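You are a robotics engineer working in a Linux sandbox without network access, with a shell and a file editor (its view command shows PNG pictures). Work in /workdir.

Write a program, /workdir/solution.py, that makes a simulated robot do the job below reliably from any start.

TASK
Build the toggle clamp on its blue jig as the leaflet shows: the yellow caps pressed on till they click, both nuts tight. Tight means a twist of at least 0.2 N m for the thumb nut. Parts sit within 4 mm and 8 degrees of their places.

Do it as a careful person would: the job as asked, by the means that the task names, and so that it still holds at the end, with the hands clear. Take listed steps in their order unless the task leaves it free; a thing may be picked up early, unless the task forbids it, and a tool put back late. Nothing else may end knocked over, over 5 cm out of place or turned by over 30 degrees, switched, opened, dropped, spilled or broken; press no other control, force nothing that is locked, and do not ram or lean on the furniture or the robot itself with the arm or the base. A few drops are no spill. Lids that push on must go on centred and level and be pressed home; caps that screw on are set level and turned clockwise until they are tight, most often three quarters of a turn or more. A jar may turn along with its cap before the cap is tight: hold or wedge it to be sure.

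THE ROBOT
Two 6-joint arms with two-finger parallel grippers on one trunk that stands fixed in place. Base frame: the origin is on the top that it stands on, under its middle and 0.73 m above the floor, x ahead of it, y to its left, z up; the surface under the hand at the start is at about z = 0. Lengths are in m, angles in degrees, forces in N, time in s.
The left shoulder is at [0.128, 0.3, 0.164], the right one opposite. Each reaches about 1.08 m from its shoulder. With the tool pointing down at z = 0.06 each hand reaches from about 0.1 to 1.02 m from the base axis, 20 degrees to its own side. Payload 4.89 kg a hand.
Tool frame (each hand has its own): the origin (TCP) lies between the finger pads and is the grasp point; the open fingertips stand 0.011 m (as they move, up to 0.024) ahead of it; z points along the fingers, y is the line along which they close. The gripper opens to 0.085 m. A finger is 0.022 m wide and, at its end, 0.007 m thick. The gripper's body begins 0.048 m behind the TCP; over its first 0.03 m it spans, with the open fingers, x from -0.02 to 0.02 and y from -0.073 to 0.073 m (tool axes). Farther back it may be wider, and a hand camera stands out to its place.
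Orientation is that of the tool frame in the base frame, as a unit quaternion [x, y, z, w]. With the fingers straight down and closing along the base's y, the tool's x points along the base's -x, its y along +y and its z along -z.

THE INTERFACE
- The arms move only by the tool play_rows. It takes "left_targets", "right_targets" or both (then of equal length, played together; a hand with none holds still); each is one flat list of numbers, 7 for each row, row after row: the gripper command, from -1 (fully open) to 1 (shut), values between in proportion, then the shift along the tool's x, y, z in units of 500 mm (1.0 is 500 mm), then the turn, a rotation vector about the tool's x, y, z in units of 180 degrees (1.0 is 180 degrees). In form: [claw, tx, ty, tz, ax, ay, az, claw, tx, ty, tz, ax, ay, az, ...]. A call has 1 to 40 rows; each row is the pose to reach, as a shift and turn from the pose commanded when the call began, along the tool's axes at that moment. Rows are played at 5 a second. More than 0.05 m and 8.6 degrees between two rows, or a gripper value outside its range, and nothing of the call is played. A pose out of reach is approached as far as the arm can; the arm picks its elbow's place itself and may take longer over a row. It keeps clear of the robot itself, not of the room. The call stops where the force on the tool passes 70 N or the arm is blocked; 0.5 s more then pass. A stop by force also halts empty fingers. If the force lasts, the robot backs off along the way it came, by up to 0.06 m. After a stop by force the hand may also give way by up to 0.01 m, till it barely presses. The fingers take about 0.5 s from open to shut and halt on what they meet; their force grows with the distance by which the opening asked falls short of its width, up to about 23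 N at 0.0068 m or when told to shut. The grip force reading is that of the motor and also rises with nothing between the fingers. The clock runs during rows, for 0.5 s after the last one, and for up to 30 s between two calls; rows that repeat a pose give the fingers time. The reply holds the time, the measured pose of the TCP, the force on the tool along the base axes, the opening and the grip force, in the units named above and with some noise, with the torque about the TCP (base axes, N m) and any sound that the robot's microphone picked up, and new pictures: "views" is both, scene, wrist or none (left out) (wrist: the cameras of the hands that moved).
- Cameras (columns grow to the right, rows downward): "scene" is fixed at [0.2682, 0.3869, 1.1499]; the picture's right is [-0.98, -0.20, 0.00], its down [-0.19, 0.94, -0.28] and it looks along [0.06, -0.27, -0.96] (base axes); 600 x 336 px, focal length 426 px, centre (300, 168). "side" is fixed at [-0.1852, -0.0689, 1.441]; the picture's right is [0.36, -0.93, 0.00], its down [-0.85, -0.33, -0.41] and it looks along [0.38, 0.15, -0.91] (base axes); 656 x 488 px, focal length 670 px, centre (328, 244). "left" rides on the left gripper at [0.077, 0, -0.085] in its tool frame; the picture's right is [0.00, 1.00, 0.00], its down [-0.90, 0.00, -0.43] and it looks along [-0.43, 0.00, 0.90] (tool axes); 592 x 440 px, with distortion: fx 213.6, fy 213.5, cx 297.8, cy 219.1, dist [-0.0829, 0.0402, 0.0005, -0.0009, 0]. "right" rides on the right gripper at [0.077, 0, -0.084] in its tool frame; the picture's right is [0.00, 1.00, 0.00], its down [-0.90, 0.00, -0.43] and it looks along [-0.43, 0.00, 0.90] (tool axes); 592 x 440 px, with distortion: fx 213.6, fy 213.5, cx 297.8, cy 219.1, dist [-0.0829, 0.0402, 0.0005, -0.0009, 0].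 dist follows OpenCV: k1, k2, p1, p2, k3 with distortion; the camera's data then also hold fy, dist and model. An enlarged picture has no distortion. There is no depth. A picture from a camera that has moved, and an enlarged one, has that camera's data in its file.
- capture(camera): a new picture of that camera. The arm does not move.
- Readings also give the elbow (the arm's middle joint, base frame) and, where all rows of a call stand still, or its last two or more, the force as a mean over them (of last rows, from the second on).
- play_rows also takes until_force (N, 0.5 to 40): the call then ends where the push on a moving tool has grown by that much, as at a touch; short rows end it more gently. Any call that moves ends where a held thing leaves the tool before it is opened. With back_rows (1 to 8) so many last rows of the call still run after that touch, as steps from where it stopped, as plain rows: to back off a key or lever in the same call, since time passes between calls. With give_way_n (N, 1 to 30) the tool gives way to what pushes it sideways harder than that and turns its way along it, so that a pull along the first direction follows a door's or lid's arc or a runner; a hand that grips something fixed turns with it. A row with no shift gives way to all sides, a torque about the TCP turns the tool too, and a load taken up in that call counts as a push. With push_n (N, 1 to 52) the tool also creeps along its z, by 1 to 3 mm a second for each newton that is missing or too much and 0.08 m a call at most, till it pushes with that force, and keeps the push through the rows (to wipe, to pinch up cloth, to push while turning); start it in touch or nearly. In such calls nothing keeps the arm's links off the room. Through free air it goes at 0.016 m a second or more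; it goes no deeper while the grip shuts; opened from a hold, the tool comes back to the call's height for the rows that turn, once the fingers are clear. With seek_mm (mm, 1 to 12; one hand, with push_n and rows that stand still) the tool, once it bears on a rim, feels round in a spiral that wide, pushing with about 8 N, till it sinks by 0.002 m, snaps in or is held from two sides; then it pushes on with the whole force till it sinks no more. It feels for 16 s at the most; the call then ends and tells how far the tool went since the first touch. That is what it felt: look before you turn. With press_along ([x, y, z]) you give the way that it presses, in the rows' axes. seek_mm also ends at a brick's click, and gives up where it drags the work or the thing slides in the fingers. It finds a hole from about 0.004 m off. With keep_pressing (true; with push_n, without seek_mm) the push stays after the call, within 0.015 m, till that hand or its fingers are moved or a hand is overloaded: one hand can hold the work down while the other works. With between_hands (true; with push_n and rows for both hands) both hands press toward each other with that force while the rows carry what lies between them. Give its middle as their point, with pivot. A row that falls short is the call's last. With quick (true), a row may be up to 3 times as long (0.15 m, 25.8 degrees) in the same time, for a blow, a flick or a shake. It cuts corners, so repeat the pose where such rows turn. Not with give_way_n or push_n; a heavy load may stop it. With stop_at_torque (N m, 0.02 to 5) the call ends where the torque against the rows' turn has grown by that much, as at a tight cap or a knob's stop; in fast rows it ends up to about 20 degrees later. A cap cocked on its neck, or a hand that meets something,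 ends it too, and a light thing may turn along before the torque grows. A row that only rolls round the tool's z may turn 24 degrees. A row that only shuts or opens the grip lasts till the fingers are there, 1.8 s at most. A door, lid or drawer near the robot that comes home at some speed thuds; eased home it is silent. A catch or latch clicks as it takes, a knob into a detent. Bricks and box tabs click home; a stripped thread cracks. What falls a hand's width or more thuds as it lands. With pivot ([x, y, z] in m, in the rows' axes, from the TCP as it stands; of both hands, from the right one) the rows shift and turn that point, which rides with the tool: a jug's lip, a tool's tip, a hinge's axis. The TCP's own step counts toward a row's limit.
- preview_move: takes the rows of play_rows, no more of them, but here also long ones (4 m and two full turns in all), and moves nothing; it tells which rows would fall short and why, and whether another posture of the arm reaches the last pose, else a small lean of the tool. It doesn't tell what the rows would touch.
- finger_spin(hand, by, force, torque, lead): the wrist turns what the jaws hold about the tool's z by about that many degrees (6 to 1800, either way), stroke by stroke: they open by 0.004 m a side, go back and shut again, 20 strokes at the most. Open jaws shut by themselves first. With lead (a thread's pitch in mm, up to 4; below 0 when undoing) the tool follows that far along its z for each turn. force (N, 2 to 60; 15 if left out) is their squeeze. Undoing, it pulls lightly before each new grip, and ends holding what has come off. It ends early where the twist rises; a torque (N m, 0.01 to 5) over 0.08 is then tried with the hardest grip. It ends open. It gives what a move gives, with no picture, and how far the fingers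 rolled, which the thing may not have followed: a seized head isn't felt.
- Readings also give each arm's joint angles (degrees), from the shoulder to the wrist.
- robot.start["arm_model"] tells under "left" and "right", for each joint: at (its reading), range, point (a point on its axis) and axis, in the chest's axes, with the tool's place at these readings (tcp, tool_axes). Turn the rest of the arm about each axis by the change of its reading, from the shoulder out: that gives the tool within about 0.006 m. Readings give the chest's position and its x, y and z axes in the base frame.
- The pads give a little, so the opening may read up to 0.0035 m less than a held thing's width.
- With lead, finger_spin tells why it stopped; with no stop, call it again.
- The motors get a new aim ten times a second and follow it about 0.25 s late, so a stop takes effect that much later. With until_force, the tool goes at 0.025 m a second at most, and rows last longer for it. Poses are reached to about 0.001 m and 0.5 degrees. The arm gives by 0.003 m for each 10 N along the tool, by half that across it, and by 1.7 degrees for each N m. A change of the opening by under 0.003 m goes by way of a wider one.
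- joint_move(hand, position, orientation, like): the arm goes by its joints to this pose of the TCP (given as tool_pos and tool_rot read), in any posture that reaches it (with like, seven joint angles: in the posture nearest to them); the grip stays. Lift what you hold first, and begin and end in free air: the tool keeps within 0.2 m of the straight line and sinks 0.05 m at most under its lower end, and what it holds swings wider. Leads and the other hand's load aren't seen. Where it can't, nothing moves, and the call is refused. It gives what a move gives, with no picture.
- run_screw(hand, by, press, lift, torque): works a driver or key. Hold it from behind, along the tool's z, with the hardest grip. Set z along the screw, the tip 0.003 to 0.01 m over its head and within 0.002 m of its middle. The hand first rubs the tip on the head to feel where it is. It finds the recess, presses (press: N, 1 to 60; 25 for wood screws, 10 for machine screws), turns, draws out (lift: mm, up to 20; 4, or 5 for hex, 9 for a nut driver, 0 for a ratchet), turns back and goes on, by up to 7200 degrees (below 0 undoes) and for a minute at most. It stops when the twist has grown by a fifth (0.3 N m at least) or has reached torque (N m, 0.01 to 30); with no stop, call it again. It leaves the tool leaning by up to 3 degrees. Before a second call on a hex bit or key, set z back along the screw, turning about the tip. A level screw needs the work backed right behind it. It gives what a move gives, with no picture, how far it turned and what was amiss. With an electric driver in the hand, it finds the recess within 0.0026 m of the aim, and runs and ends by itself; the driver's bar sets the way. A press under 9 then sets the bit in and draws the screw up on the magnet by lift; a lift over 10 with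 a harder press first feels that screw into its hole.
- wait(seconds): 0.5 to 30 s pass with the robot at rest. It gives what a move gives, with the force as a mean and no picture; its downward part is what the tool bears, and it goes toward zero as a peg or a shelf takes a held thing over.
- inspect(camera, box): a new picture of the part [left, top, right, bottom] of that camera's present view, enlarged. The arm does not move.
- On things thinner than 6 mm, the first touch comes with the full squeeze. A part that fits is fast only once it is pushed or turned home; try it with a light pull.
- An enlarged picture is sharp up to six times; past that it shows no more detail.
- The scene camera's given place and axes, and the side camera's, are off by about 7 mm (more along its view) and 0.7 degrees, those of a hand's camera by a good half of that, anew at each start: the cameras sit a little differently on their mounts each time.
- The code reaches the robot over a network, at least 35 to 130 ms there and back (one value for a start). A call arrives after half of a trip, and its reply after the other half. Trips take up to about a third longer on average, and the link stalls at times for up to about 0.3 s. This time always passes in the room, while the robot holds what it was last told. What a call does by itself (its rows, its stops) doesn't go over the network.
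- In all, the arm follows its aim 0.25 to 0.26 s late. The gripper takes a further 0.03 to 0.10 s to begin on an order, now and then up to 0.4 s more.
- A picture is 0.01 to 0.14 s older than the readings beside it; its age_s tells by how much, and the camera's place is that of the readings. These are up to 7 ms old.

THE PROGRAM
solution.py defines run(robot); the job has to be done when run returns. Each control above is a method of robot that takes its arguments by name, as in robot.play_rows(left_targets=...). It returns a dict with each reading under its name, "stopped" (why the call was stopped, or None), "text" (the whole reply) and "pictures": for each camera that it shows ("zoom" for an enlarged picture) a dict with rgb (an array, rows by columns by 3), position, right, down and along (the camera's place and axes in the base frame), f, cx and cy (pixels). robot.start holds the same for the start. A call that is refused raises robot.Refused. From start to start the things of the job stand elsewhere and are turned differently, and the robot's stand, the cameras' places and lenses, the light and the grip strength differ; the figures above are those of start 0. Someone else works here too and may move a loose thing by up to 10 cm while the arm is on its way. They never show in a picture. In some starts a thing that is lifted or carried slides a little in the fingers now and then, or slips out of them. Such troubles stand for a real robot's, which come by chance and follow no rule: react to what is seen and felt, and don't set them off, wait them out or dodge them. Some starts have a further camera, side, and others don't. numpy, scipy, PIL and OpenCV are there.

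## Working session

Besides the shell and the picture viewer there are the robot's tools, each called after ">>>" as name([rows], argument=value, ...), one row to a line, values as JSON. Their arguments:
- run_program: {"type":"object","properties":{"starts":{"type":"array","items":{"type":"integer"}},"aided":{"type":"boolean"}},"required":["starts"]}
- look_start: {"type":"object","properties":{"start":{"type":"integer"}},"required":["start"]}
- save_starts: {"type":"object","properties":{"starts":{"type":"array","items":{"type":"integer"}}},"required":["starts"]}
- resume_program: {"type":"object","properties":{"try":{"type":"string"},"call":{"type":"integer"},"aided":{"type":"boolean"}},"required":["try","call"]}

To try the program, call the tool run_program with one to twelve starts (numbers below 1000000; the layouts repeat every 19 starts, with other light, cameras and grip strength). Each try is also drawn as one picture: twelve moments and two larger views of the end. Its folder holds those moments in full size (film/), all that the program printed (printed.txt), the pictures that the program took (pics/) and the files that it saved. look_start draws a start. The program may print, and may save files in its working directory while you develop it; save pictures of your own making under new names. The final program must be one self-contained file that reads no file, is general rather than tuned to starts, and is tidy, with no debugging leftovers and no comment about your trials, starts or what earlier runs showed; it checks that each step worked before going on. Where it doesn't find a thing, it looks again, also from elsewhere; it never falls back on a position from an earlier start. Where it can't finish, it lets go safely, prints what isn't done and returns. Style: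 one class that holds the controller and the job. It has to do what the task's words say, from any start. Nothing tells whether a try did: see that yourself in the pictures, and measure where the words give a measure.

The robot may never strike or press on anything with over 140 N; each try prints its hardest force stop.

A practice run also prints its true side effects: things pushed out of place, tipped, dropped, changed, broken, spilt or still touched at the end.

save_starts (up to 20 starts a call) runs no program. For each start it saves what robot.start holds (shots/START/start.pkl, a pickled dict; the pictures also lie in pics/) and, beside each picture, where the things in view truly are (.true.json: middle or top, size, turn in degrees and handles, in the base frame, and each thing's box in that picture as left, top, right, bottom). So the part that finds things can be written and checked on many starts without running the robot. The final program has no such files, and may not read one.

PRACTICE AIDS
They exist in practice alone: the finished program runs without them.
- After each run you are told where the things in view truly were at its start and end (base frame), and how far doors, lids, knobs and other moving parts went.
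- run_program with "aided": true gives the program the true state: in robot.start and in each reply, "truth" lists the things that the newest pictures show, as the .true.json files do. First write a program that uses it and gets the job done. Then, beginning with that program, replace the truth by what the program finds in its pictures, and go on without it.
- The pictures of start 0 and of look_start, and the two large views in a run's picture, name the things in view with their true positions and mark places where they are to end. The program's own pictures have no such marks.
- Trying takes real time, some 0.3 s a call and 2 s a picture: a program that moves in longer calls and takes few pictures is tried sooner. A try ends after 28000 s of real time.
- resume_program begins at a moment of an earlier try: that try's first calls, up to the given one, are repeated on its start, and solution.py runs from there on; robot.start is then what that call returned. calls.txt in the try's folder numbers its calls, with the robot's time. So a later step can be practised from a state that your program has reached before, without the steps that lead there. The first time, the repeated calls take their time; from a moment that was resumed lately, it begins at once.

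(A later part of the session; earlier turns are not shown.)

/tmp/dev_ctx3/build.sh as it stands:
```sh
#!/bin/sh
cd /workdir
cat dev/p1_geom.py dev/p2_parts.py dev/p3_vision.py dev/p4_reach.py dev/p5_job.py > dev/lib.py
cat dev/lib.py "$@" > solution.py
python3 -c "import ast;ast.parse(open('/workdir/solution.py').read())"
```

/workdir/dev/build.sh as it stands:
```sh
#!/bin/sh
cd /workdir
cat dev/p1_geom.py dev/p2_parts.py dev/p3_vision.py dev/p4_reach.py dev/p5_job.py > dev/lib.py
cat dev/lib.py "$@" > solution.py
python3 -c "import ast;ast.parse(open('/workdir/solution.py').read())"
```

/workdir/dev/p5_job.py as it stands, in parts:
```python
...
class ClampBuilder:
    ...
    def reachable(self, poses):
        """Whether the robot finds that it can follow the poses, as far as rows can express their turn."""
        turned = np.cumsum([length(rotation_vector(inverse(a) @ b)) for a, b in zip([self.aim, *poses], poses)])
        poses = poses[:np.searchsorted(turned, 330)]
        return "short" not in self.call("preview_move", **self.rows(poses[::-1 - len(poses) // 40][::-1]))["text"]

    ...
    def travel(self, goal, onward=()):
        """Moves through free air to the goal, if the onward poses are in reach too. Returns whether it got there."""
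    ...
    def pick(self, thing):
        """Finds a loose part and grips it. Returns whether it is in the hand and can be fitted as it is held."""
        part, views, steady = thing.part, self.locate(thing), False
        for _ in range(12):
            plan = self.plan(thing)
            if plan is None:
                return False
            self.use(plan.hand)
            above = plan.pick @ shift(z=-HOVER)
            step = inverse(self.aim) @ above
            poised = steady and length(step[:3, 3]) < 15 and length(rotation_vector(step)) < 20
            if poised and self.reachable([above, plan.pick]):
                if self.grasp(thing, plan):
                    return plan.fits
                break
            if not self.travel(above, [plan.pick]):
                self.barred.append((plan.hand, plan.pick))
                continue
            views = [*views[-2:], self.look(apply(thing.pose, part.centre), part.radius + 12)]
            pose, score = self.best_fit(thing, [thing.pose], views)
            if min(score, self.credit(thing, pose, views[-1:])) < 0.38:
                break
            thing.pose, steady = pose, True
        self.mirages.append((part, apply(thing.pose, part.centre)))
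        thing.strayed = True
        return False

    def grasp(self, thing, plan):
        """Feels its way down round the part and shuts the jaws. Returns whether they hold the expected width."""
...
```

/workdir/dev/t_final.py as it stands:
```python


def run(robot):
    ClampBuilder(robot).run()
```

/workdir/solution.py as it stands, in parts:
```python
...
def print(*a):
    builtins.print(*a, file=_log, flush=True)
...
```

>>> run_program(starts=[120,111,127])

```text
start 120: the program ran to its end; ended at 777 s after 343 calls; force stops 0; side effects: none; picture: runs/037_start120/film.png
truly, at the start (base frame, m): clamp foot middle [0.179, 0.306, 0.028], turned 114.0 degrees; clamp arm middle [0.387, 0.391, 0.025], turned 97.0 degrees; short link middle [0.168, 0.047, 0.015], turned -86.0 degrees; clamp handle middle [0.481, -0.211, 0.017], turned -42.0 degrees; pivot cap middle [0.333, -0.294, 0.016], turned -6.0 degrees; pivot cap middle [0.083, -0.152, 0.006], turned -111.0 degrees; thumb nut middle [0.308, -0.229, 0.017], turned 104.0 degrees; thumb nut middle [0.283, -0.29, 0.017], turned -138.0 degrees; toggle clamp leaflet middle [0.645, 0.41, 0.133], turned -90.0 degrees; toggle clamp kit board middle [0.373, 0.07, 0.006], turned -90.0 degrees; clamp jig middle [0.35, 0.07, 0.025], turned -90.0 degrees
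truly, at the end (base frame, m): clamp foot middle [0.299, 0.062, 0.047], turned -91.0 degrees; clamp arm middle [0.35, 0.137, 0.045], turned -90.0 degrees; short link middle [0.334, 0.031, 0.045], turned -90.0 degrees; clamp handle middle [0.387, 0.015, 0.047], turned -91.0 degrees; cover strap middle [0.313, 0.062, 0.05], turned -90.0 degrees; pivot cap middle [0.355, 0.038, 0.059], turned 28.0 degrees; pivot cap middle [0.343, 0.078, 0.059], turned -103.0 degrees; thumb nut middle [0.313, 0.1, 0.066], turned 117.0 degrees; thumb nut middle [0.313, 0.025, 0.066], turned -122.0 degrees

start 111: the program ran to its end; ended at 1768 s after 861 calls; force stops 0; side effects: none; picture: runs/037_start111/film.png
truly, at the start (base frame, m): clamp foot middle [0.215, 0.349, 0.032], turned 13.0 degrees; clamp arm middle [0.424, 0.347, 0.025], turned -96.0 degrees; short link middle [0.334, 0.361, 0.023], turned -6.0 degrees; clamp handle middle [0.481, -0.382, 0.017], turned 139.0 degrees; cover strap middle [0.293, -0.395, 0.014], turned -139.0 degrees; pivot cap middle [0.082, -0.175, 0.006], turned 66.0 degrees; pivot cap middle [0.579, -0.057, 0.006], turned 44.0 degrees; thumb nut middle [0.203, -0.336, 0.009], turned 38.0 degrees; thumb nut middle [0.184, -0.262, 0.007], turned -54.0 degrees; toggle clamp leaflet middle [0.645, 0.31, 0.133], turned -90.0 degrees; clamp jig middle [0.35, -0.03, 0.025], turned -90.0 degrees; toggle clamp kit board middle [0.373, -0.03, 0.006], turned -90.0 degrees
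truly, at the end (base frame, m): clamp foot middle [0.299, -0.037, 0.047], turned -91.0 degrees; clamp arm middle [0.35, 0.037, 0.045], turned -90.0 degrees; short link middle [0.334, -0.069, 0.045], turned -91.0 degrees; clamp handle middle [0.388, -0.084, 0.047], turned -90.0 degrees; cover strap middle [0.313, -0.038, 0.05], turned 89.0 degrees; pivot cap middle [0.355, -0.062, 0.059], turned 33.0 degrees; pivot cap middle [0.344, -0.022, 0.059], turned 45.0 degrees; thumb nut middle [0.313, -0.075, 0.066], turned 19.0 degrees; thumb nut middle [0.314, 0.0, 0.066], turned -42.0 degrees

start 127: the program ran to its end; ended at 712 s after 297 calls; force stops 0; side effects: none; picture: runs/037_start127/film.png
truly, at the start (base frame, m): clamp foot middle [0.236, 0.469, 0.029], turned 2.0 degrees; clamp arm middle [0.43, 0.341, 0.025], turned -171.0 degrees; short link middle [0.182, 0.323, 0.015], turned 113.0 degrees; clamp handle middle [0.57, -0.181, 0.007], turned -143.0 degrees; cover strap middle [0.515, 0.08, 0.014], turned 29.0 degrees; pivot cap middle [0.273, -0.251, 0.016], turned 86.0 degrees; pivot cap middle [0.334, -0.285, 0.016], turned -104.0 degrees; thumb nut middle [0.199, -0.067, 0.007], turned 29.0 degrees; thumb nut middle [0.48, -0.045, 0.017], turned -150.0 degrees; toggle clamp leaflet middle [0.645, 0.41, 0.133], turned -90.0 degrees; toggle clamp kit board middle [0.373, 0.07, 0.006], turned -90.0 degrees; clamp jig middle [0.35, 0.07, 0.025], turned -90.0 degrees
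truly, at the end (base frame, m): clamp foot middle [0.298, 0.062, 0.047], turned -90.0 degrees; clamp arm middle [0.349, 0.137, 0.045], turned -90.0 degrees; short link middle [0.334, 0.031, 0.045], turned -90.0 degrees; clamp handle middle [0.387, 0.016, 0.047], turned -90.0 degrees; cover strap middle [0.313, 0.062, 0.05], turned 90.0 degrees; pivot cap middle [0.354, 0.038, 0.059], turned 125.0 degrees; pivot cap middle [0.343, 0.078, 0.059], turned -81.0 degrees; thumb nut middle [0.313, 0.025, 0.066], turned 41.0 degrees; thumb nut middle [0.313, 0.1, 0.066], turned 150.0 degrees
```

```bash
cd /workdir && cp tmp/final_037.py solution.py; dev/odd 037 120 127; dev/odd 037 111 | wc -l;  dev/odd 037 111 | cut -c1-130 | awk '{k=$0; gsub(/[-0-9. ]+/,"",k); if(k==p){n++} else {if(n)print "   (+" n " alike)"; n=0; print}; p=k}' | head -150; grep -h "wring\|built" runs/037_start*/log.txt | cut -c1-160
```

```text
=== 120  snaps 3 wrings 0
 [71] SHORT (row 15: the arm would meet the robot's body; short by 0.006 m and 0 degrees
 [71] travel failed left [174.99 307. 179.75] 168 [180.5 309.5 182.1] play(row 15: the arm would meet the robot's body; short by 0.006 m and
 [117] row 3 (left hand): it sank and bears again, or is held from two sides
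 [165] row 3 (left hand): it sank and bears again, or is held from two sides
 [189] row 3 (right hand): it sank and bears again, or is held from two sides
 NOT AS HELD [-3.22 -0.04 21.33] 1.0935486106338865
 [267] PUT DOWN left nut [312.7 290. 17. ] y30 t0
 [299] wring 0.41 grip 35.6 2 41 1 1
 [336] wring 0.35 grip 36 3 13 14 15 17 21 25 35 -1 0
end 343 776.9 1294 cpu 37
=== 127  snaps 2 wrings 0
 [104] grasp link left fits False cost 21.7 yaw 84 lean 30 w 7.5 True
 [113] PUT DOWN link [282.3 289.9 25.3] y120.2 t0
 [253] wring 0.4 grip 39.7 -3 40 -2 -2
 [292] wring 0.41 grip 40.1 1 13 12 13 16 19 22 29 34 41 1 3
end 297 711.7 1190 cpu 33
31
=== 111  snaps 2 wrings 0
 [79] row 3 (right hand): it sank and bears again, or is held from two sides
 [361] travel failed right [82.12 -174.61 80.82] 120 [73.2 -153.1 108.7] prev(row 26: the arm would meet the robot's body; short b
 [364] travel failed right [82.1 -174.62 80.82] 90 [73.2 -153.1 108.7] prev(row 26: the arm would meet the robot's body; short by 
   (+2 alike)
 [428] fit v70 examine left cap 1 [224.8 -4.1 13. ] y41 t20.8 0.34 [0.41] [0.29 -0.2 0.93]
   (+3 alike)
stock left cap [579.6 -57.4 5.3] y-1.2 t0.8; right cap [82.3 -175.2 5.6] y0 t0.6; strap [294.7 -393.8 17.7] y-138.4 t10; left nut 
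 [590] travel failed right [82.21 -174.44 80.82] 0 [105.5 -171.8 107.8] prev(row 26: the arm would meet the robot's body; short by
 [593] travel failed right [82.22 -174.46 80.82] 30 [105.5 -171.8 107.8] prev(row 26: the arm would meet the robot's body; short b
 [596] travel failed right [82.22 -174.42 80.82] -30 [105.5 -171.8 107.8] prev(row 30: the arm would meet the robot's body; short 
 [621] fit v100 examine strap 1 [294.8 -397.4 15.9] y-138.7 t22 0.58 [0.58] [-0.15 0.34 0.93]
 [652] grasp left nut right fits False cost 17.2 yaw -150 lean 15 w 25.1 True
 [661] PUT DOWN left nut [282.9 -250.3 17. ] y29.8 t0
 [704] wring 0.34 grip 28.9 1 10 12 13 10 16 16 22 27 32 34 23 26 20 20 9 -3 3
 [705] STOP finger_spin it turns too hard, or the strokes slip, at about 0.37 N m
 [705] spin 900 True 180 [313.3 0.2 88. ] w 38.3
 [725] wring 0.31 grip 28.7 -2 21 15 10 7 3 -2 2 17 31 29 26 24 12 14 12 -3 0
 [726] spin 900 True 499 [312.9 -0.6 86.8] w 38.4
 [746] wring 0.3 grip 28.5 1 21 15 12 5 5 -1 5 15 29 30 26 26 22 14 14 -2 3
 [763] grasp right nut left fits False cost 22 yaw -178 lean 24 w 24.8 True
 [774] PUT DOWN right nut [282.9 -340.3 17. ] y-0.2 t0
 [816] wring 0.34 grip 28.6 -2 3 4 6 8 9 12 7 12 19 23 24 31 34 28 25 2 -4
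   (+1 alike)
 [838] STOP finger_spin it turns too hard, or the strokes slip, at about 0.38 N m
 [838] spin 900 True 413 [313. -75. 85.9] w 37
 [853] wring 0.36 grip 28.7 3 23 17 17 11 5 4 -3 5 24 36 -1 -2
end 861 1768 2566 cpu 134
   [704] wring 0.34 grip 28.9 1 10 12 13 10 16 16 22 27 32 34 23 26 20 20 9 -3 3
   [725] wring 0.31 grip 28.7 -2 21 15 10 7 3 -2 2 17 31 29 26 24 12 14 12 -3 0
   [746] wring 0.3 grip 28.5 1 21 15 12 5 5 -1 5 15 29 30 26 26 22 14 14 -2 3
   [816] wring 0.34 grip 28.6 -2 3 4 6 8 9 12 7 12 19 23 24 31 34 28 25 2 -4
   [837] wring 0.34 grip 29.1 -7 9 20 34 29 27 20 21 14 13 9 2 -7 -1 22 34 0 -3
   [853] wring 0.36 grip 28.7 3 23 17 17 11 5 4 -3 5 24 36 -1 -2
The clamp is built: both caps clicked, and the nuts are tight at 0.30 and 0.36 N m.
   [299] wring 0.41 grip 35.6 2 41 1 1
   [336] wring 0.35 grip 36.0 3 13 14 15 17 21 25 35 -1 0
The clamp is built: both caps clicked, and the nuts are tight at 0.41 and 0.35 N m.
   [253] wring 0.4 grip 39.7 -3 40 -2 -2
   [292] wring 0.41 grip 40.1 1 13 12 13 16 19 22 29 34 41 1 3
The clamp is built: both caps clicked, and the nuts are tight at 0.40 and 0.41 N m.
```

```bash
cd /workdir && sed 's/  */ /g; s/\[ /[/g; s/\.0\b//g' runs/037_start111/log.txt | awk '/cap/||/travel/' | cut -c1-260 | sed -n 1,70p; grep -n "def travel" -A22 dev/t_dev.py; grep -n "def reachable" -A12 dev/t_dev.py
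```

```text
stock foot [215.3 347.9 33. ] y13.8 t1.1; arm [424.4 347.7 23.9] y-96 t0.5; link [334.1 360.3 23.3] y-6.1 t15.7; handle [484.3 -382.7 15. ] y139 t0.7; left cap [82.7 -175.1 5.9] y0.4 t2.7; right cap [579.4 -57.1 5.3] y-0.9 t0.9; strap [294.5 -393.5 17.7] y-138
[162] t=244.5 real=303 == left cap
 [165] fit v32 examine left cap 1 [82. -175.2 5.5] y1.3 t0.1 0.90 [0.91] [-0. -0. 1.]
 [172] fit v33 pick left cap 1 [82.1 -175.3 5.2] y0.2 t0 0.87 [0.91 0.9 ] [-0. -0. 1.]
 [180] fit v34 pick left cap 1 [82.1 -175.3 5. ] y14.5 t0 0.83 [0.89 0.9 0.85] [0. -0. 1.]
 [188] fit v35 pick left cap 1 [82.2 -175. 5.8] y12.9 t0 0.88 [0.9 0.88 0.88] [0. 0. 1.]
 [196] fit v36 pick left cap 1 [82.3 -175.1 5.6] y20.9 t0.1 0.87 [0.9 0.86 0.88] [0. 0. 1.]
 [204] fit v37 pick left cap 1 [82.2 -175.1 5.5] y29.3 t0.1 0.84 [0.89 0.83 0.86] [0. 0. 1.]
 [212] fit v38 pick left cap 1 [82.1 -175.1 5.6] y39.3 t0.1 0.82 [0.71 0.91 0.9 ] [0. 0. 1.]
 [220] fit v39 pick left cap 1 [82.1 -175.1 5.6] y46.3 t0.1 0.89 [0.91 0.91 0.89] [0. 0. 1.]
 [228] fit v40 pick left cap 1 [82.1 -175.1 5.7] y48.1 t0.1 0.88 [0.88 0.91 0.89] [0. 0. 1.]
 [236] fit v41 pick left cap 1 [82.2 -175.1 5.8] y49.1 t0.1 0.90 [0.91 0.89 0.9 ] [0. 0. 1.]
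 [244] fit v42 pick left cap 1 [82.1 -175.1 5.9] y57.1 t0.2 0.86 [0.89 0.88 0.82] [0. -0. 1.]
 [252] fit v43 pick left cap 1 [82.1 -175. 5.7] y58.1 t0.1 0.84 [0.91 0.76 0.88] [0. 0. 1.]
 [260] fit v44 pick left cap 1 [82.1 -175.1 5.6] y65.9 t0.1 0.83 [0.73 0.9 0.91] [-0. 0. 1.]
 [269] fit v46 examine left cap 1 [81.6 -174.9 5.2] y-2.2 t0.1 0.90 [0.91] [0. 0. 1.]
 [275] fit v47 pick left cap 1 [81.8 -174.8 5.7] y-2.4 t0.1 0.89 [0.9 0.91] [0. 0. 1.]
 [282] fit v48 pick left cap 1 [81.9 -174.8 6. ] y-2.4 t0.3 0.87 [0.88 0.89 0.84] [0. -0. 1.]
 [289] fit v49 pick left cap 1 [81.9 -174.9 5.7] y-2.9 t0.2 0.86 [0.82 0.9 0.89] [0. -0. 1.]
 [296] fit v50 pick left cap 1 [81.9 -175. 5.5] y-178.1 t0.1 0.80 [0.9 0.91 0.65] [-0. 0. 1.]
 [303] fit v51 pick left cap 1 [82. -174.7 5.8] y-171.3 t0.2 0.85 [0.77 0.88 0.92] [-0. 0. 1.]
 [310] fit v52 pick left cap 1 [81.9 -174.7 5.8] y-176.8 t0.3 0.80 [0.9 0.91 0.6 ] [-0. 0. 1.]
 [317] fit v53 pick left cap 1 [81.8 -174.9 5.8] y-165.5 t0.1 0.83 [0.78 0.83 0.91] [-0. 0. 1.]
 [324] fit v54 pick left cap 1 [81.8 -175. 5.7] y-165.2 t0.2 0.88 [0.86 0.91 0.91] [-0. 0. 1.]
 [331] fit v55 pick left cap 1 [81.8 -175. 5.7] y-165.9 t0.3 0.89 [0.91 0.91 0.88] [-0. 0. 1.]
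 [338] fit v56 pick left cap 1 [81.9 -175. 5.7] y-169.8 t0.2 0.80 [0.87 0.91 0.67] [-0. 0. 1.]
 [345] fit v57 pick left cap 1 [82.1 -174.9 5.9] y22.5 t0.3 0.80 [0.82 0.83 0.77] [0. -0. 1.]
 [352] fit v58 pick left cap 1 [81.9 -174.8 5.6] y22 t0.2 0.82 [0.7 0.9 0.91] [0. -0. 1.]
 [358] fit v60 examine left cap 1 [81.8 -174.5 5.4] y9.1 t0.2 0.90 [0.91] [-0. -0. 1.]
 [361] travel failed right [82.12 -174.61 80.82] 120 [73.2 -153.1 108.7] prev(row 26: the arm would meet the robot's body; short by 0.004 m and 0 degrees
 [364] travel failed right [82.1 -174.62 80.82] 90 [73.2 -153.1 108.7] prev(row 26: the arm would meet the robot's body; short by 0.004 m and 0 degrees
 [367] travel failed right [82.13 -174.6 80.82] 150 [73.2 -153.1 108.7] prev(row 26: the arm would meet the robot's body; short by 0.004 m and 0 degrees
 [370] travel failed right [82.08 -174.61 80.82] 60 [73.2 -153.1 108.7] prev(row 26: the arm would meet the robot's body; short by 0.004 m and 0 degrees
 [373] fit v61 pick left cap 1 [82. -174.8 5.8] y13.4 t0.1 0.87 [0.85 0.91] [-0. -0. 1.]
 [380] fit v62 pick left cap 1 [81.9 -174.8 6.1] y4 t0.1 0.85 [0.9 0.74 0.9 ] [0. -0. 1.]
 [387] fit v63 pick left cap 1 [81.7 -174.8 5.4] y-177.6 t0.1 0.84 [0.77 0.9 0.93] [-0. 0. 1.]
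 [394] fit v64 pick left cap 1 [81.8 -174.8 5.6] y-161.2 t0.2 0.85 [0.9 0.93 0.78] [-0. 0. 1.]
 [401] fit v65 pick left cap 1 [81.9 -174.8 5.8] y-152.4 t0.2 0.86 [0.93 0.77 0.89] [-0. 0. 1.]
 [408] fit v66 pick left cap 1 [81.9 -174.8 5.7] y-135.4 t0.2 0.85 [0.85 0.81 0.93] [-0. 0. 1.]
 [415] fit v67 pick left cap 1 [81.8 -174.8 5.6] y-124 t0.1 0.89 [0.86 0.92 0.92] [-0. 0. 1.]
 [422] fit v68 pick left cap 1 [81.8 -174.8 5.5] y-114.8 t0.1 0.90 [0.91 0.93 0.91] [-0. 0. 1.]
 [428] fit v70 examine left cap 1 [224.8 -4.1 13. ] y41 t20.8 0.34 [0.41] [0.29 -0.2 0.93]
 [428] fit v70 examine left cap 13 [225.2 -53.7 16.2] y152.3 t153.2 0.55 [0.57] [0.24 -0.38 -0.89]
 [431] fit v71 examine left cap 1 [226.4 -51.8 19. ] y150.9 t24.3 0.27 [0.52 0.03] [0.25 0.33 0.91]
 [431] fit v71 examine left cap 25 [218.3 -65.4 18.5] y-92.6 t83 0.32 [0.06 0.59] [0.38 -0.92 0.12]
stock left cap [579.6 -57.4 5.3] y-1.2 t0.8; right cap [82.3 -175.2 5.6] y0 t0.6; strap [294.7 -393.8 17.7] y-138.4 t10; left nut [185. -262.1 7.4] y0.4 t0.6; right nut [203.9 -336.6 9.8] y-0.7 t21.9
 [460] fit v78 examine left cap 1 [578.1 -57.1 5. ] y3.3 t6.6 0.89 [0.92] [-0.1 0.06 0.99]
 [466] fit v79 pick left cap 1 [578.6 -57.4 5.6] y0.2 t0.4 0.88 [0.9 0.9] [-0.01 -0. 1. ]
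 [470] grasp left cap left fits True cost 3.4 yaw -30 lean 0 w 15.8 True
 [475] insert left cap True calls 1 [0.16 -0.2 0.19] [-0.2, 0.2, 4.7]
 [480] verified v81+0 left cap True apart 0.4 [0.93] [-0.29 0.28 -0. ]
[480] t=788.2 real=878 == right cap
 [486] fit v82 examine right cap 1 [82.4 -175. 5.5] y-1.7 t0.1 0.91 [0.91] [0. 0. 1.]
 [493] fit v83 pick right cap 1 [82.1 -174.5 7. ] y3.8 t0.2 0.85 [0.86 0.88] [0. 0. 1.]
 [501] fit v84 pick right cap 1 [82.1 -174.6 6.8] y-0.5 t0.1 0.85 [0.87 0.85 0.86] [0. 0. 1.]
 [509] fit v85 pick right cap 1 [82.1 -175.1 5.8] y10.5 t0.2 0.82 [0.9 0.8 0.8] [-0. 0. 1.]
 [517] fit v86 pick right cap 1 [82.2 -175. 5.7] y-173.9 t0.1 0.82 [0.73 0.87 0.91] [-0. -0. 1.]
 [525] fit v87 pick right cap 1 [82.2 -175. 5.6] y-162.8 t0.1 0.80 [0.88 0.9 0.68] [-0. -0. 1.]
 [533] fit v88 pick right cap 1 [82.3 -175. 5.7] y-163.1 t0.1 0.81 [0.9 0.72 0.85] [-0. -0. 1.]
 [541] fit v89 pick right cap 1 [82.2 -175. 5.8] y-168.6 t0.1 0.75 [0.59 0.89 0.78] [-0. -0. 1.]
 [549] fit v90 pick right cap 1 [82.1 -175. 5.8] y-163.5 t0.1 0.86 [0.84 0.86 0.89] [-0. -0. 1.]
 [557] fit v91 pick right cap 1 [82.1 -175. 5.7] y-158.9 t0 0.86 [0.84 0.91 0.87] [0. -0. 1.]
 [565] fit v92 pick right cap 1 [82.2 -175. 5.5] y-163.4 t0.1 0.88 [0.91 0.89 0.89] [-0. -0. 1.]
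 [573] fit v93 pick right cap 1 [82.2 -175. 5.6] y-162.5 t0.1 0.88 [0.89 0.9 0.91] [-0. -0. 1.]
 [581] fit v94 pick right cap 1 [82.2 -175.1 5.5] y-162.9 t0.1 0.88 [0.91 0.9 0.87] [-0. -0. 1.]
 [587] fit v96 examine right cap 1 [82.7 -174.6 5.3] y-0.4 t0.2 0.91 [0.92] [0. -0. 1.]
 [590] travel failed right [82.21 -174.44 80.82] 0 [105.5 -171.8 107.8] prev(row 26: the arm would meet the robot's body; short by 0.004 m and 0 degrees
 [593] travel failed right [82.22 -174.46 80.82] 30 [105.5 -171.8 107.8] prev(row 26: the arm would meet the robot's body; short by 0.004 m and 0 degrees
 [596] travel failed right [82.22 -174.42 80.82] -30 [105.5 -171.8 107.8] prev(row 30: the arm would meet the robot's body; short by 0.004 m and 0 degrees
 [599] fit v97 pick right cap 1 [82.1 -174.7 6.7] y-1.5 t0.3 0.87 [0.87 0.89] [-0. -0. 1.]
32:    def travel(self, goal, onward=()):
33-        n = self.n; had = self.load; ok = super().travel(goal, onward)
34-        if not ok and self.n > n and self.load is had: print(f'   [{self.n}] travel failed', self.hand, goal[:3, 3], round(heading(-goal[:3, 0])), self.tool()[:3, 3], self.why)
35-        return ok
36-    def best_fit(self, thing, poses, views):
37-        p, s = super().best_fit(thing, poses, views); views[-1].fits.append((thing.name, p))
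38-        print(f'   [{self.n}] fit v{views[-1].index} {views[-1].tag}', thing.name, len(poses), pstr(thing.part, p), f'{s:.2f}', np.array([likeness(thing.part, p, v, self.clamp()) for v in views]), p[2, :3])
39-        return p, s
40-    def take_stock(self, views):
41-        super().take_stock(views)
42-        print('stock', '; '.join(f'{t.name} {pstr(t.part, t.pose)}' for t in self.things if not t.fitted))
43-    def grasp(self, thing, plan):
44-        ok = super().grasp(thing, plan)
45-        print(f'   [{self.n}] grasp', thing.name, self.hand, f'fits {plan.fits} cost {plan.cost:.1f} yaw {heading(-plan.pick[:3, 0]):.0f} lean {angle_between(plan.pick[:3, 2], -Z):.0f} w {self.width():.1f}', ok)
46-        return ok
47-    def check_load(self):
48-        h = self.load.held; ok = super().check_load(); v = self.log[-1]; part = self.load.thing.part
49-        v.fits.append((self.load.thing.name, v.tool @ self.load.held))
50-        print(f'   [{self.n}] load v{v.index}', ok, f'{likeness(part, v.tool @ self.load.held, v, self.bodies()):.2f}', apply(self.load.held, part.centre) - apply(h, part.centre), rotation_vector(self.load.held @ inverse(h)), f'w {self.width():.1f}')
51-        return ok
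52-    def let_go(self, thing):
53-        seat = self.seat(thing); n = len(self.log); ok = super().let_go(thing); part = thing.part
54-        p = refine(part, seat, self.log[n:], (3, 2, 1.5, 1, 0.7, 0.5), (3, 3, 3, 3, 3, 3), self.bodies(thing))
```

```bash
cd /workdir && sed 's/  */ /g; s/\[ /[/g; s/\.0\b//g' runs/037_start111/log.txt | awk '/\[(59[6-9]|6[01][0-9])\]/' | cut -c1-200; sed -n 1,31p dev/t_dev.py; sed -n 164,182p runs/037_start111/calls.txt | tr '\n' ';'; ls dev tmp | tr '\n' ' ' | cut -c1-2500; grep -h "robot's body" runs/*/log.txt | grep "travel failed" | sed 's/  */ /g; s/\[ /[/g' | cut -c1-110 | head -50
```

```text
 [596] travel failed right [82.22 -174.42 80.82] -30 [105.5 -171.8 107.8] prev(row 30: the arm would meet the robot's body; short by 0.004 m and 0 degrees
 [599] fit v97 pick right cap 1 [82.1 -174.7 6.7] y-1.5 t0.3 0.87 [0.87 0.89] [-0. -0. 1.]
 [603] grasp right cap right fits True cost 4.6 yaw -60 lean 0 w 15.9 True
 [608] load v98 True 0.81 [-0.66 -0.07 0.83] [-0.46 -0.04 0.13] w 15.9
 [610] insert right cap True calls 1 [0.65 -0.17 0.81] [0, 0.2, 0.2]
 [611] SOUND heard: snap
 [615] verified v99+0 right cap True apart 0.8 [0.9] [0.71 0.02 -0. ]
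[615] t=987.1 real=1079 == strap


import pickle, time, builtins, os
np.set_printoptions(suppress=True, precision=2, linewidth=200)
_log = open('log.txt', 'w')
def print(*a):
    builtins.print(*a, file=_log, flush=True)
def pstr(part, pose):
    return 'None' if pose is None else f"{apply(pose, part.centre).round(1)} y{heading(pose[:3, 0]):.1f} t{angle_between(pose[:3, 2], Z):.1f}"
class Dev(ClampBuilder):
    def __init__(self, robot):
        super().__init__(robot); self.log = []; self.n = 0; self.states = {}; self.trace = False
    def look(self, point, radius):
        import sys
        v = super().look(point, radius); v.opening = round(self.width()); v.hand = self.hand
        f = sys._getframe(1); f = f.f_back if f.f_code.co_name == 'look_from' else f
        v.tag = f.f_code.co_name; v.call = self.n; v.index = len(self.log); v.fits = []
        v.state = {t.name: t.pose for t in self.named.values()}; v.held = self.load and (self.load.thing.name, self.load.held)
        for old in self.log[-40:-12]: old.cache.clear()
        self.log.append(v); return v
    def call(self, control, **k):
        r = super().call(control, **k); self.n += 1; m = re.search(r'\(row.*?degrees', r.get('text', '')); self.why = control[:4] + (m[0] if m else '')
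        if m and control == 'play_rows': print(f'   [{self.n}] SHORT', m[0])
        if 'seek_mm' in k: print(f'   [{self.n}] SEEK', r['text'][-300:].split('head pan')[-1].replace('\n', ' | '))
        if r.get('stopped') and "row's line" not in r['stopped'] and 'torque asked' not in r['stopped']: print(f'   [{self.n}] STOP', control, r['stopped'][:110])
        if self.trace is not False:
            if not self.trace: self.grip = r[self.hand + '_finger_force']
            self.trace.append(f'{100 * self.twist():.0f}')
        for line in r.get('text', '').split('\n'):
            if 'sound' in line or 'heard' in line: print(f'   [{self.n}] SOUND', line)
        return r
164 248.1 s play_rows;165 248.2 s inspect;166 248.8 s preview_move;167 248.9 s preview_move;168 248.9 s preview_move;169 253.5 s play_rows;170 258.0 s play_rows;171 260.0 s play_rows;172 260.0 s inspect;173 260.8 s preview_move;174 260.8 s preview_move;175 260.9 s preview_move;176 260.9 s preview_move;177 265.5 s play_rows;178 270.0 s play_rows;179 272.4 s play_rows;180 272.4 s inspect;181 273.5 s preview_move;182 273.5 s preview_move;dev: base.py build.sh e1.py ed.py fl lg lg2 lib.py m_jig.py m_jig2.py m_parts.py measure.py mkstate.py mont.py msh.py o_bench.py o_cal.py o_cand.py o_cmp.py o_det.py o_det2.py o_e.py o_eq.py o_fix.py o_flip.py o_h.py o_map.py o_mask.py o_mc.py o_near.py o_np.py o_nut.py o_plan.py o_r.py o_refit.py o_replay.py o_rests.py o_right.py o_self.py o_set.py o_small.py o_small2.py o_small3.py o_v.py o_w.py o_x.py o_y.py o_yel.py o_z.py odd off.py p1_geom.py p2_parts.py p3_vision.py p4_reach.py p5_job.py t_a.py t_b.py t_dev.py t_drop.py t_final.py t_flip.py t_full.py t_prev.py t_res.py t_state.py t_survey.py t_torque.py t_wr.py t_wr2.py t_wr3.py util.py v.py  tmp: a.png all.txt b.png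 bak4 bak5 bak7 bak8 bak9 bench_old.txt c.png cands.pkl final_025.py final_031.py final_035.py final_037.py jig.pkl lib_before.py lib_old.py m0.png m1.png m83.png mc.txt mc1.txt mc2.txt nutset.pkl nutset.py nutset2.py o2.txt p.pkl r120b.py r22.txt r23.txt replay120.py s100.png s102.png s103.png s106.png s107.png s111.png s114.png s120.png s120a.png s127.png s130.png s135.png s94.png sheet.py small.pkl stock0.pkl stock022_start38.pkl stock022_start39.pkl stock022_start47.pkl stock022_start48.pkl stock022_start52.pkl stock022_start53.pkl stock023_start40.pkl stock023_start41.pkl stock023_start42.pkl stock023_start45.pkl stock023_start55.pkl stock023_start56.pkl stock024_start62.pkl stock024_start63.pkl stock024_start65.pkl stock024_start68.pkl stock024_start69.pkl stock024_start70.pkl stock1.pkl stock10.pkl stock11.pkl stock12.pkl stock13.pkl stock14.pkl stock15.pkl stock16.pkl stock17.pkl stock18.pkl stock2.pkl stock3.pkl stock4.pkl stock5.pkl stock6.pkl stock7.pkl stock8.pkl stock9.pkl survey0.pkl survey1.pkl survey10.pkl survey11.pkl survey12.pkl survey13.pkl survey14.pkl survey15.pkl survey16.pkl survey17.pkl survey18.pkl survey2.pkl survey3.pkl survey4.pkl survey5.pkl survey6.pkl survey7.pkl survey8.pkl survey9.pkl v.png 
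 [223] travel failed right [81.85 -174.89 80.83] -30 [100.4 -190. 107.7] prev(row 36: the arm would meet the r
 [226] travel failed right [81.86 -174.88 80.83] -60 [100.4 -190. 107.7] prev(row 39: the arm would meet the r
 [229] travel failed right [81.84 -174.91 80.83] 0 [100.4 -190. 107.7] prev(row 32: the arm would meet the rob
 [232] travel failed right [81.88 -174.87 80.83] -90 [100.4 -190. 107.7] prev(row 22: the arm would meet the r
 [235] travel failed right [81.85 -174.93 80.83] 30 [100.4 -190. 107.7] prev(row 32: the arm would meet the ro
 [238] travel failed right [81.86 -174.95 80.83] 60 [100.4 -190. 107.7] prev(row 32: the arm would meet the ro
 [241] travel failed right [81.92 -174.89 80.83] -150 [100.4 -190. 107.7] prev(row 36: the arm would meet the 
 [244] travel failed right [81.88 -174.95 80.83] 90 [100.4 -190. 107.7] prev(row 32: the arm would meet the ro
 [247] travel failed right [81.92 -174.91 80.83] 180 [100.4 -190. 107.7] prev(row 32: the arm would meet the r
 [250] travel failed right [81.9 -174.95 80.83] 120 [100.4 -190. 107.7] prev(row 32: the arm would meet the ro
 [253] travel failed right [81.91 -174.93 80.83] 150 [100.4 -190. 107.7] prev(row 32: the arm would meet the r
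 [78] travel failed left [277.33 347.92 98.38] 53 [298.8 330.8 183.8] prev(row 29: the arm would meet the robo
 [175] travel failed right [81.48 -174.89 80.86] 86 [85.9 -152.5 109.9] prev(row 26: the arm would meet the ro
 [178] travel failed right [81.46 -174.88 80.86] 56 [85.9 -152.5 109.9] prev(row 26: the arm would meet the ro
 [181] travel failed right [81.5 -174.88 80.86] 116 [85.9 -152.5 109.9] prev(row 26: the arm would meet the ro
 [184] travel failed right [81.45 -174.87 80.86] 26 [85.9 -152.5 109.9] prev(row 26: the arm would meet the ro
 [187] travel failed right [81.52 -174.87 80.86] 146 [85.9 -152.5 109.9] prev(row 26: the arm would meet the r
 [190] travel failed right [81.45 -174.85 80.86] -4 [85.9 -152.5 109.9] prev(row 26: the arm would meet the ro
 [193] travel failed right [81.52 -174.85 80.86] 176 [85.9 -152.5 109.9] prev(row 26: the arm would meet the r
 [196] travel failed right [81.45 -174.83 80.86] -34 [85.9 -152.5 109.9] prev(row 30: the arm would meet the r
 [199] travel failed right [81.52 -174.83 80.86] -154 [85.9 -152.5 109.9] prev(row 29: the arm would meet the 
 [202] travel failed right [81.47 -174.81 80.86] -64 [85.9 -152.5 109.9] prev(row 34: the arm would meet the r
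 [205] travel failed right [81.49 -174.81 80.86] -94 [85.9 -152.5 109.9] prev(row 38: the arm would meet the r
 [307] travel failed right [220.21 -243.3 90.83] 59 [237.9 -228.5 117.8] prev(row 19: the arm would meet the r
 [310] travel failed right [220.23 -243.31 90.83] 89 [237.9 -228.5 117.8] prev(row 19: the arm would meet the 
 [313] travel failed right [220.2 -243.25 90.83] -31 [237.9 -228.5 117.8] prev(row 28: the arm would meet the 
 [316] travel failed right [220.25 -243.3 90.83] 119 [237.9 -228.5 117.8] prev(row 19: the arm would meet the 
 [319] travel failed right [220.21 -243.23 90.83] -61 [237.9 -228.5 117.8] prev(row 31: the arm would meet the
 [322] travel failed right [220.26 -243.29 90.83] 149 [237.9 -228.5 117.8] prev(row 20: the arm would meet the
 [325] travel failed right [220.23 -243.23 90.83] -91 [237.9 -228.5 117.8] prev(row 35: the arm would meet the
 [328] travel failed right [220.27 -243.27 90.83] 179 [237.9 -228.5 117.8] prev(row 24: the arm would meet the
 [331] travel failed right [220.25 -243.23 90.83] -121 [237.9 -228.5 117.8] prev(row 39: the arm would meet th
 [334] travel failed right [220.27 -243.25 90.83] -151 [237.9 -228.5 117.8] prev(row 22: the arm would meet th
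 [191] travel failed right [174.6 -203.43 85.99] -90 [185.6 -205.8 145.7] prev(row 37: the arm would meet the 
 [196] travel failed right [174.6 -203.43 85.99] 90 [173.2 -201. 85.1] prev(row 21: the arm would meet the rob
 [69] travel failed left [176.11 306.86 181.38] 168 [179.4 307.4 181.4] play(row 16: the arm would meet the ro
 [173] travel failed right [82.19 -174.75 80.82] -30 [105.8 -178.8 107.9] prev(row 32: the arm would meet the 
 [176] travel failed right [82.18 -174.77 80.82] 0 [105.8 -178.8 107.9] prev(row 28: the arm would meet the ro
 [179] travel failed right [82.2 -174.74 80.82] -60 [105.8 -178.8 107.9] prev(row 35: the arm would meet the r
 [182] travel failed right [82.19 -174.79 80.82] 30 [105.8 -178.8 107.9] prev(row 28: the arm would meet the r
 [185] travel failed right [82.22 -174.73 80.82] -90 [105.8 -178.8 107.9] prev(row 39: the arm would meet the 
 [188] travel failed right [82.2 -174.8 80.82] 60 [105.8 -178.8 107.9] prev(row 28: the arm would meet the rob
 [191] travel failed right [82.22 -174.81 80.82] 90 [105.8 -178.8 107.9] prev(row 28: the arm would meet the r
 [194] travel failed right [82.24 -174.8 80.82] 120 [105.8 -178.8 107.9] prev(row 28: the arm would meet the r
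 [197] travel failed right [82.26 -174.79 80.82] 150 [105.8 -178.8 107.9] prev(row 28: the arm would meet the 
 [200] travel failed right [82.26 -174.77 80.82] -180 [105.8 -178.8 107.9] prev(row 28: the arm would meet the
 [203] travel failed right [82.26 -174.75 80.82] -150 [105.8 -178.8 107.9] prev(row 32: the arm would meet the
 [174] travel failed right [82.08 -174.94 80.83] -60 [99.7 -189.4 108.8] prev(row 39: the arm would meet the r
 [177] travel failed right [82.06 -174.95 80.83] -30 [99.7 -189.4 108.8] prev(row 36: the arm would meet the r
 [180] travel failed right [82.1 -174.93 80.83] -90 [99.7 -189.4 108.8] prev(row 22: the arm would meet the ro
```

```bash
cd /workdir && python - <<'EOF'
p='dev/p5_job.py'; s=open(p).read()
def sub(a,b):
    global s
    assert s.count(a)==1,(s.count(a),a)
    s=s.replace(a,b)
sub('''        for _ in range(12):
            plan = self.plan(thing)
''','''        for _ in range(30):
            plan = self.plan(thing)
''')
sub('''            if poised and self.reachable([above, plan.pick]):
                if self.grasp(thing, plan):
                    return plan.fits
                break
            if not self.travel(above, [plan.pick]):
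                self.barred.append((plan.hand, plan.pick))
                continue
''','''            if not (self.reachable([above, plan.pick]) if poised else self.travel(above, [plan.pick])):
                self.barred.append((plan.hand, plan.pick))
                continue
            if poised:
                if self.grasp(thing, plan):
                    return plan.fits
                break
''')
open(p,'w').write(s)
EOF
dev/build.sh dev/t_final.py && awk 'length>120' solution.py | wc -l && diff tmp/final_037.py solution.py; python -c "import ast;ast.parse(open('solution.py').read())" && cp solution.py tmp/final_038.py; python -c "print([s%19 for s in (149,137,141,143,145,148,150,151,155,156,162,166)])"
```

```text
0
1444c1444
<         for _ in range(12):
---
>         for _ in range(30):
1452c1452,1455
<             if poised and self.reachable([above, plan.pick]):
---
>             if not (self.reachable([above, plan.pick]) if poised else self.travel(above, [plan.pick])):
>                 self.barred.append((plan.hand, plan.pick))
>                 continue
>             if poised:
1456,1458d1458
<             if not self.travel(above, [plan.pick]):
<                 self.barred.append((plan.hand, plan.pick))
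<                 continue
[16, 4, 8, 10, 12, 15, 17, 18, 3, 4, 10, 14]
```

>>> run_program(starts=[149,137,141,143,145,148])

```text
start 149: the program ran to its end; ended at 933 s after 473 calls; force stops 0; side effects: none; picture: runs/038_start149/film.png
truly, at the start (base frame, m): clamp foot middle [0.215, 0.349, 0.032], turned 13.0 degrees; clamp arm middle [0.424, 0.347, 0.025], turned -96.0 degrees; short link middle [0.334, 0.362, 0.023], turned -6.0 degrees; clamp handle middle [0.481, -0.382, 0.017], turned 139.0 degrees; cover strap middle [0.294, -0.395, 0.014], turned -139.0 degrees; pivot cap middle [0.082, -0.175, 0.006], turned 66.0 degrees; pivot cap middle [0.579, -0.057, 0.006], turned 44.0 degrees; thumb nut middle [0.203, -0.336, 0.009], turned 38.0 degrees; thumb nut middle [0.184, -0.262, 0.007], turned -54.0 degrees; toggle clamp leaflet middle [0.645, 0.31, 0.133], turned -90.0 degrees; clamp jig middle [0.351, -0.03, 0.025], turned -90.0 degrees; toggle clamp kit board middle [0.373, -0.03, 0.006], turned -90.0 degrees
truly, at the end (base frame, m): clamp foot middle [0.298, -0.038, 0.047], turned -90.0 degrees; clamp arm middle [0.349, 0.037, 0.045], turned -90.0 degrees; short link middle [0.334, -0.069, 0.045], turned -90.0 degrees; clamp handle middle [0.388, -0.083, 0.047], turned -88.0 degrees; cover strap middle [0.313, -0.038, 0.05], turned 89.0 degrees; pivot cap middle [0.342, -0.023, 0.059], turned 54.0 degrees; pivot cap middle [0.355, -0.062, 0.059], turned 51.0 degrees; thumb nut middle [0.313, -0.075, 0.066], turned 4.0 degrees; thumb nut middle [0.313, 0.0, 0.066], turned -49.0 degrees
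The right nut left the fingers and has to be picked up again.
The clamp is built: both caps clicked, and the nuts are tight at 0.35 and 0.46 N m.

start 137: the program ran to its end; ended at 736 s after 300 calls; force stops 0; side effects: none; picture: runs/038_start137/film.png
truly, at the start (base frame, m): clamp foot middle [0.306, 0.233, 0.032], turned 63.0 degrees; clamp arm middle [0.443, 0.284, 0.025], turned -121.0 degrees; short link middle [0.182, 0.235, 0.015], turned -47.0 degrees; clamp handle middle [0.572, -0.322, 0.012], turned -155.0 degrees; cover strap middle [0.172, -0.168, 0.008], turned 57.0 degrees; pivot cap middle [0.493, -0.107, 0.016], turned 8.0 degrees; pivot cap middle [0.157, -0.002, 0.006], turned 16.0 degrees; thumb nut middle [0.177, -0.059, 0.007], turned 17.0 degrees; thumb nut middle [0.224, -0.282, 0.017], turned 101.0 degrees; toggle clamp leaflet middle [0.645, 0.31, 0.133], turned -90.0 degrees; clamp jig middle [0.35, -0.03, 0.025], turned -90.0 degrees; toggle clamp kit board middle [0.373, -0.03, 0.006], turned -90.0 degrees
truly, at the end (base frame, m): clamp foot middle [0.299, -0.037, 0.047], turned -91.0 degrees; clamp arm middle [0.35, 0.037, 0.045], turned -90.0 degrees; short link middle [0.334, -0.068, 0.045], turned -91.0 degrees; clamp handle middle [0.387, -0.084, 0.047], turned -90.0 degrees; cover strap middle [0.313, -0.037, 0.05], turned 89.0 degrees; pivot cap middle [0.355, -0.062, 0.059], turned 2.0 degrees; pivot cap middle [0.343, -0.022, 0.059], turned -18.0 degrees; thumb nut middle [0.313, -0.075, 0.066], turned -6.0 degrees; thumb nut middle [0.313, 0.0, 0.066], turned 102.0 degrees
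The clamp is built: both caps clicked, and the nuts are tight at 0.47 and 0.40 N m.

start 141: the program ran to its end; ended at 779 s after 326 calls; force stops 0; side effects: none; picture: runs/038_start141/film.png
truly, at the start (base frame, m): clamp foot middle [0.176, 0.338, 0.022], turned 87.0 degrees; clamp arm middle [0.416, 0.397, 0.025], turned 6.0 degrees; short link middle [0.281, 0.318, 0.025], turned 75.0 degrees; clamp handle middle [0.554, -0.086, 0.013], turned -87.0 degrees; cover strap middle [0.561, 0.102, 0.013], turned 54.0 degrees; pivot cap middle [0.167, -0.1, 0.006], turned 61.0 degrees; pivot cap middle [0.223, -0.162, 0.016], turned -73.0 degrees; thumb nut middle [0.292, -0.16, 0.017], turned -43.0 degrees; thumb nut middle [0.445, -0.296, 0.017], turned 2.0 degrees; toggle clamp leaflet middle [0.652, 0.443, 0.133], turned -90.0 degrees; clamp jig middle [0.35, 0.07, 0.025], turned -90.0 degrees; toggle clamp kit board middle [0.373, 0.07, 0.006], turned -90.0 degrees
truly, at the end (base frame, m): clamp foot middle [0.298, 0.062, 0.047], turned -90.0 degrees; clamp arm middle [0.349, 0.137, 0.045], turned -90.0 degrees; short link middle [0.334, 0.031, 0.045], turned -90.0 degrees; clamp handle middle [0.387, 0.015, 0.047], turned -90.0 degrees; cover strap middle [0.313, 0.062, 0.05], turned 90.0 degrees; pivot cap middle [0.343, 0.077, 0.059], turned 62.0 degrees; pivot cap middle [0.354, 0.037, 0.059], turned -68.0 degrees; thumb nut middle [0.313, 0.1, 0.066], turned -63.0 degrees; thumb nut middle [0.313, 0.025, 0.066], turned -177.0 degrees
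The handle left the fingers and has to be picked up again.
The clamp is built: both caps clicked, and the nuts are tight at 0.38 and 0.57 N m.

start 143: the program ran to its end; ended at 802 s after 336 calls; force stops 0; side effects: none; picture: runs/038_start143/film.png
truly, at the start (base frame, m): clamp foot middle [0.202, 0.266, 0.032], turned 121.0 degrees; clamp arm middle [0.414, 0.263, 0.025], turned 117.0 degrees; short link middle [0.151, -0.022, 0.023], turned 64.0 degrees; clamp handle middle [0.501, 0.047, 0.014], turned -47.0 degrees; cover strap middle [0.391, -0.306, 0.018], turned 164.0 degrees; pivot cap middle [0.249, -0.369, 0.006], turned 84.0 degrees; pivot cap middle [0.386, -0.206, 0.016], turned 92.0 degrees; thumb nut middle [0.222, -0.326, 0.017], turned -80.0 degrees; thumb nut middle [0.399, -0.148, 0.017], turned -88.0 degrees; toggle clamp leaflet middle [0.595, 0.36, 0.133], turned -90.0 degrees; toggle clamp kit board middle [0.323, 0.02, 0.006], turned -90.0 degrees; clamp jig middle [0.3, 0.02, 0.025], turned -90.0 degrees
truly, at the end (base frame, m): clamp foot middle [0.249, 0.012, 0.047], turned -91.0 degrees; clamp arm middle [0.3, 0.087, 0.045], turned -90.0 degrees; short link middle [0.284, -0.019, 0.045], turned -90.0 degrees; clamp handle middle [0.337, -0.035, 0.047], turned -91.0 degrees; cover strap middle [0.263, 0.012, 0.05], turned -90.0 degrees; pivot cap middle [0.305, -0.012, 0.059], turned 106.0 degrees; pivot cap middle [0.293, 0.028, 0.059], turned 120.0 degrees; thumb nut middle [0.263, -0.025, 0.066], turned -72.0 degrees; thumb nut middle [0.263, 0.05, 0.066], turned -121.0 degrees
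The clamp is built: both caps clicked, and the nuts are tight at 0.52 and 0.38 N m.

start 145: the program ran to its end; ended at 1588 s after 701 calls; force stops 0; side effects: none; picture: runs/038_start145/film.png
truly, at the start (base frame, m): clamp foot middle [0.286, 0.189, 0.032], turned -51.0 degrees; clamp arm middle [0.417, 0.209, 0.025], turned -87.0 degrees; short link middle [0.18, 0.177, 0.015], turned 51.0 degrees; clamp handle middle [0.519, -0.428, 0.017], turned 41.0 degrees; cover strap middle [0.319, -0.406, 0.018], turned -59.0 degrees; pivot cap middle [0.155, -0.135, 0.006], turned 28.0 degrees; pivot cap middle [0.195, -0.37, 0.008], turned 91.0 degrees; thumb nut middle [0.372, -0.282, 0.017], turned -60.0 degrees; thumb nut middle [0.199, -0.311, 0.007], turned 175.0 degrees; clamp jig middle [0.351, -0.08, 0.025], turned -90.0 degrees; toggle clamp kit board middle [0.373, -0.08, 0.006], turned -90.0 degrees; toggle clamp leaflet middle [0.649, 0.278, 0.133], turned -90.0 degrees
truly, at the end (base frame, m): clamp foot middle [0.298, -0.088, 0.047], turned -90.0 degrees; clamp arm middle [0.349, -0.014, 0.045], turned -90.0 degrees; short link middle [0.333, -0.12, 0.045], turned -90.0 degrees; clamp handle middle [0.387, -0.134, 0.047], turned -89.0 degrees; cover strap middle [0.312, -0.088, 0.05], turned 89.0 degrees; pivot cap middle [0.343, -0.073, 0.059], turned 22.0 degrees; thumb nut middle [0.313, -0.051, 0.066], turned -84.0 degrees; thumb nut middle [0.312, -0.126, 0.066], turned 148.0 degrees
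The clamp is built: both caps clicked, and the nuts are tight at 0.28 and 0.31 N m.

start 148: the program ran to its end; ended at 561 s after 317 calls; force stops 0; side effects: none; picture: runs/038_start148/film.png
truly, at the start (base frame, m): clamp foot middle [0.233, 0.364, 0.03], turned 6.0 degrees; clamp arm middle [0.3, 0.225, 0.025], turned -8.0 degrees; short link middle [0.521, 0.039, 0.025], turned 96.0 degrees; clamp handle middle [0.383, -0.282, 0.017], turned -165.0 degrees; cover strap middle [0.177, -0.251, 0.008], turned 50.0 degrees; pivot cap middle [0.215, -0.007, 0.016], turned 1.0 degrees; pivot cap middle [0.544, -0.104, 0.008], turned -92.0 degrees; thumb nut middle [0.337, -0.378, 0.017], turned 96.0 degrees; thumb nut middle [0.229, -0.369, 0.017], turned -1.0 degrees; toggle clamp leaflet middle [0.645, 0.31, 0.133], turned -90.0 degrees; clamp jig middle [0.351, -0.03, 0.025], turned -90.0 degrees; toggle clamp kit board middle [0.373, -0.03, 0.006], turned -90.0 degrees
truly, at the end (base frame, m): clamp foot middle [0.298, -0.037, 0.047], turned -90.0 degrees; clamp arm middle [0.349, 0.037, 0.045], turned -90.0 degrees; short link middle [0.334, -0.068, 0.045], turned -91.0 degrees; clamp handle middle [0.387, -0.084, 0.047], turned -89.0 degrees; cover strap middle [0.218, -0.244, 0.016], turned 61.0 degrees; pivot cap middle [0.342, -0.022, 0.059], turned 0.0 degrees; pivot cap middle [0.355, -0.062, 0.059], turned -100.0 degrees; thumb nut middle [0.337, -0.378, 0.017], turned 96.0 degrees; thumb nut middle [0.229, -0.369, 0.017], turned -1.0 degrees
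The strap left the fingers and has to be picked up again.
Stopped: the strap could not be fitted.
Not done: fitting the strap, fitting the left nut, fitting the right nut.
```

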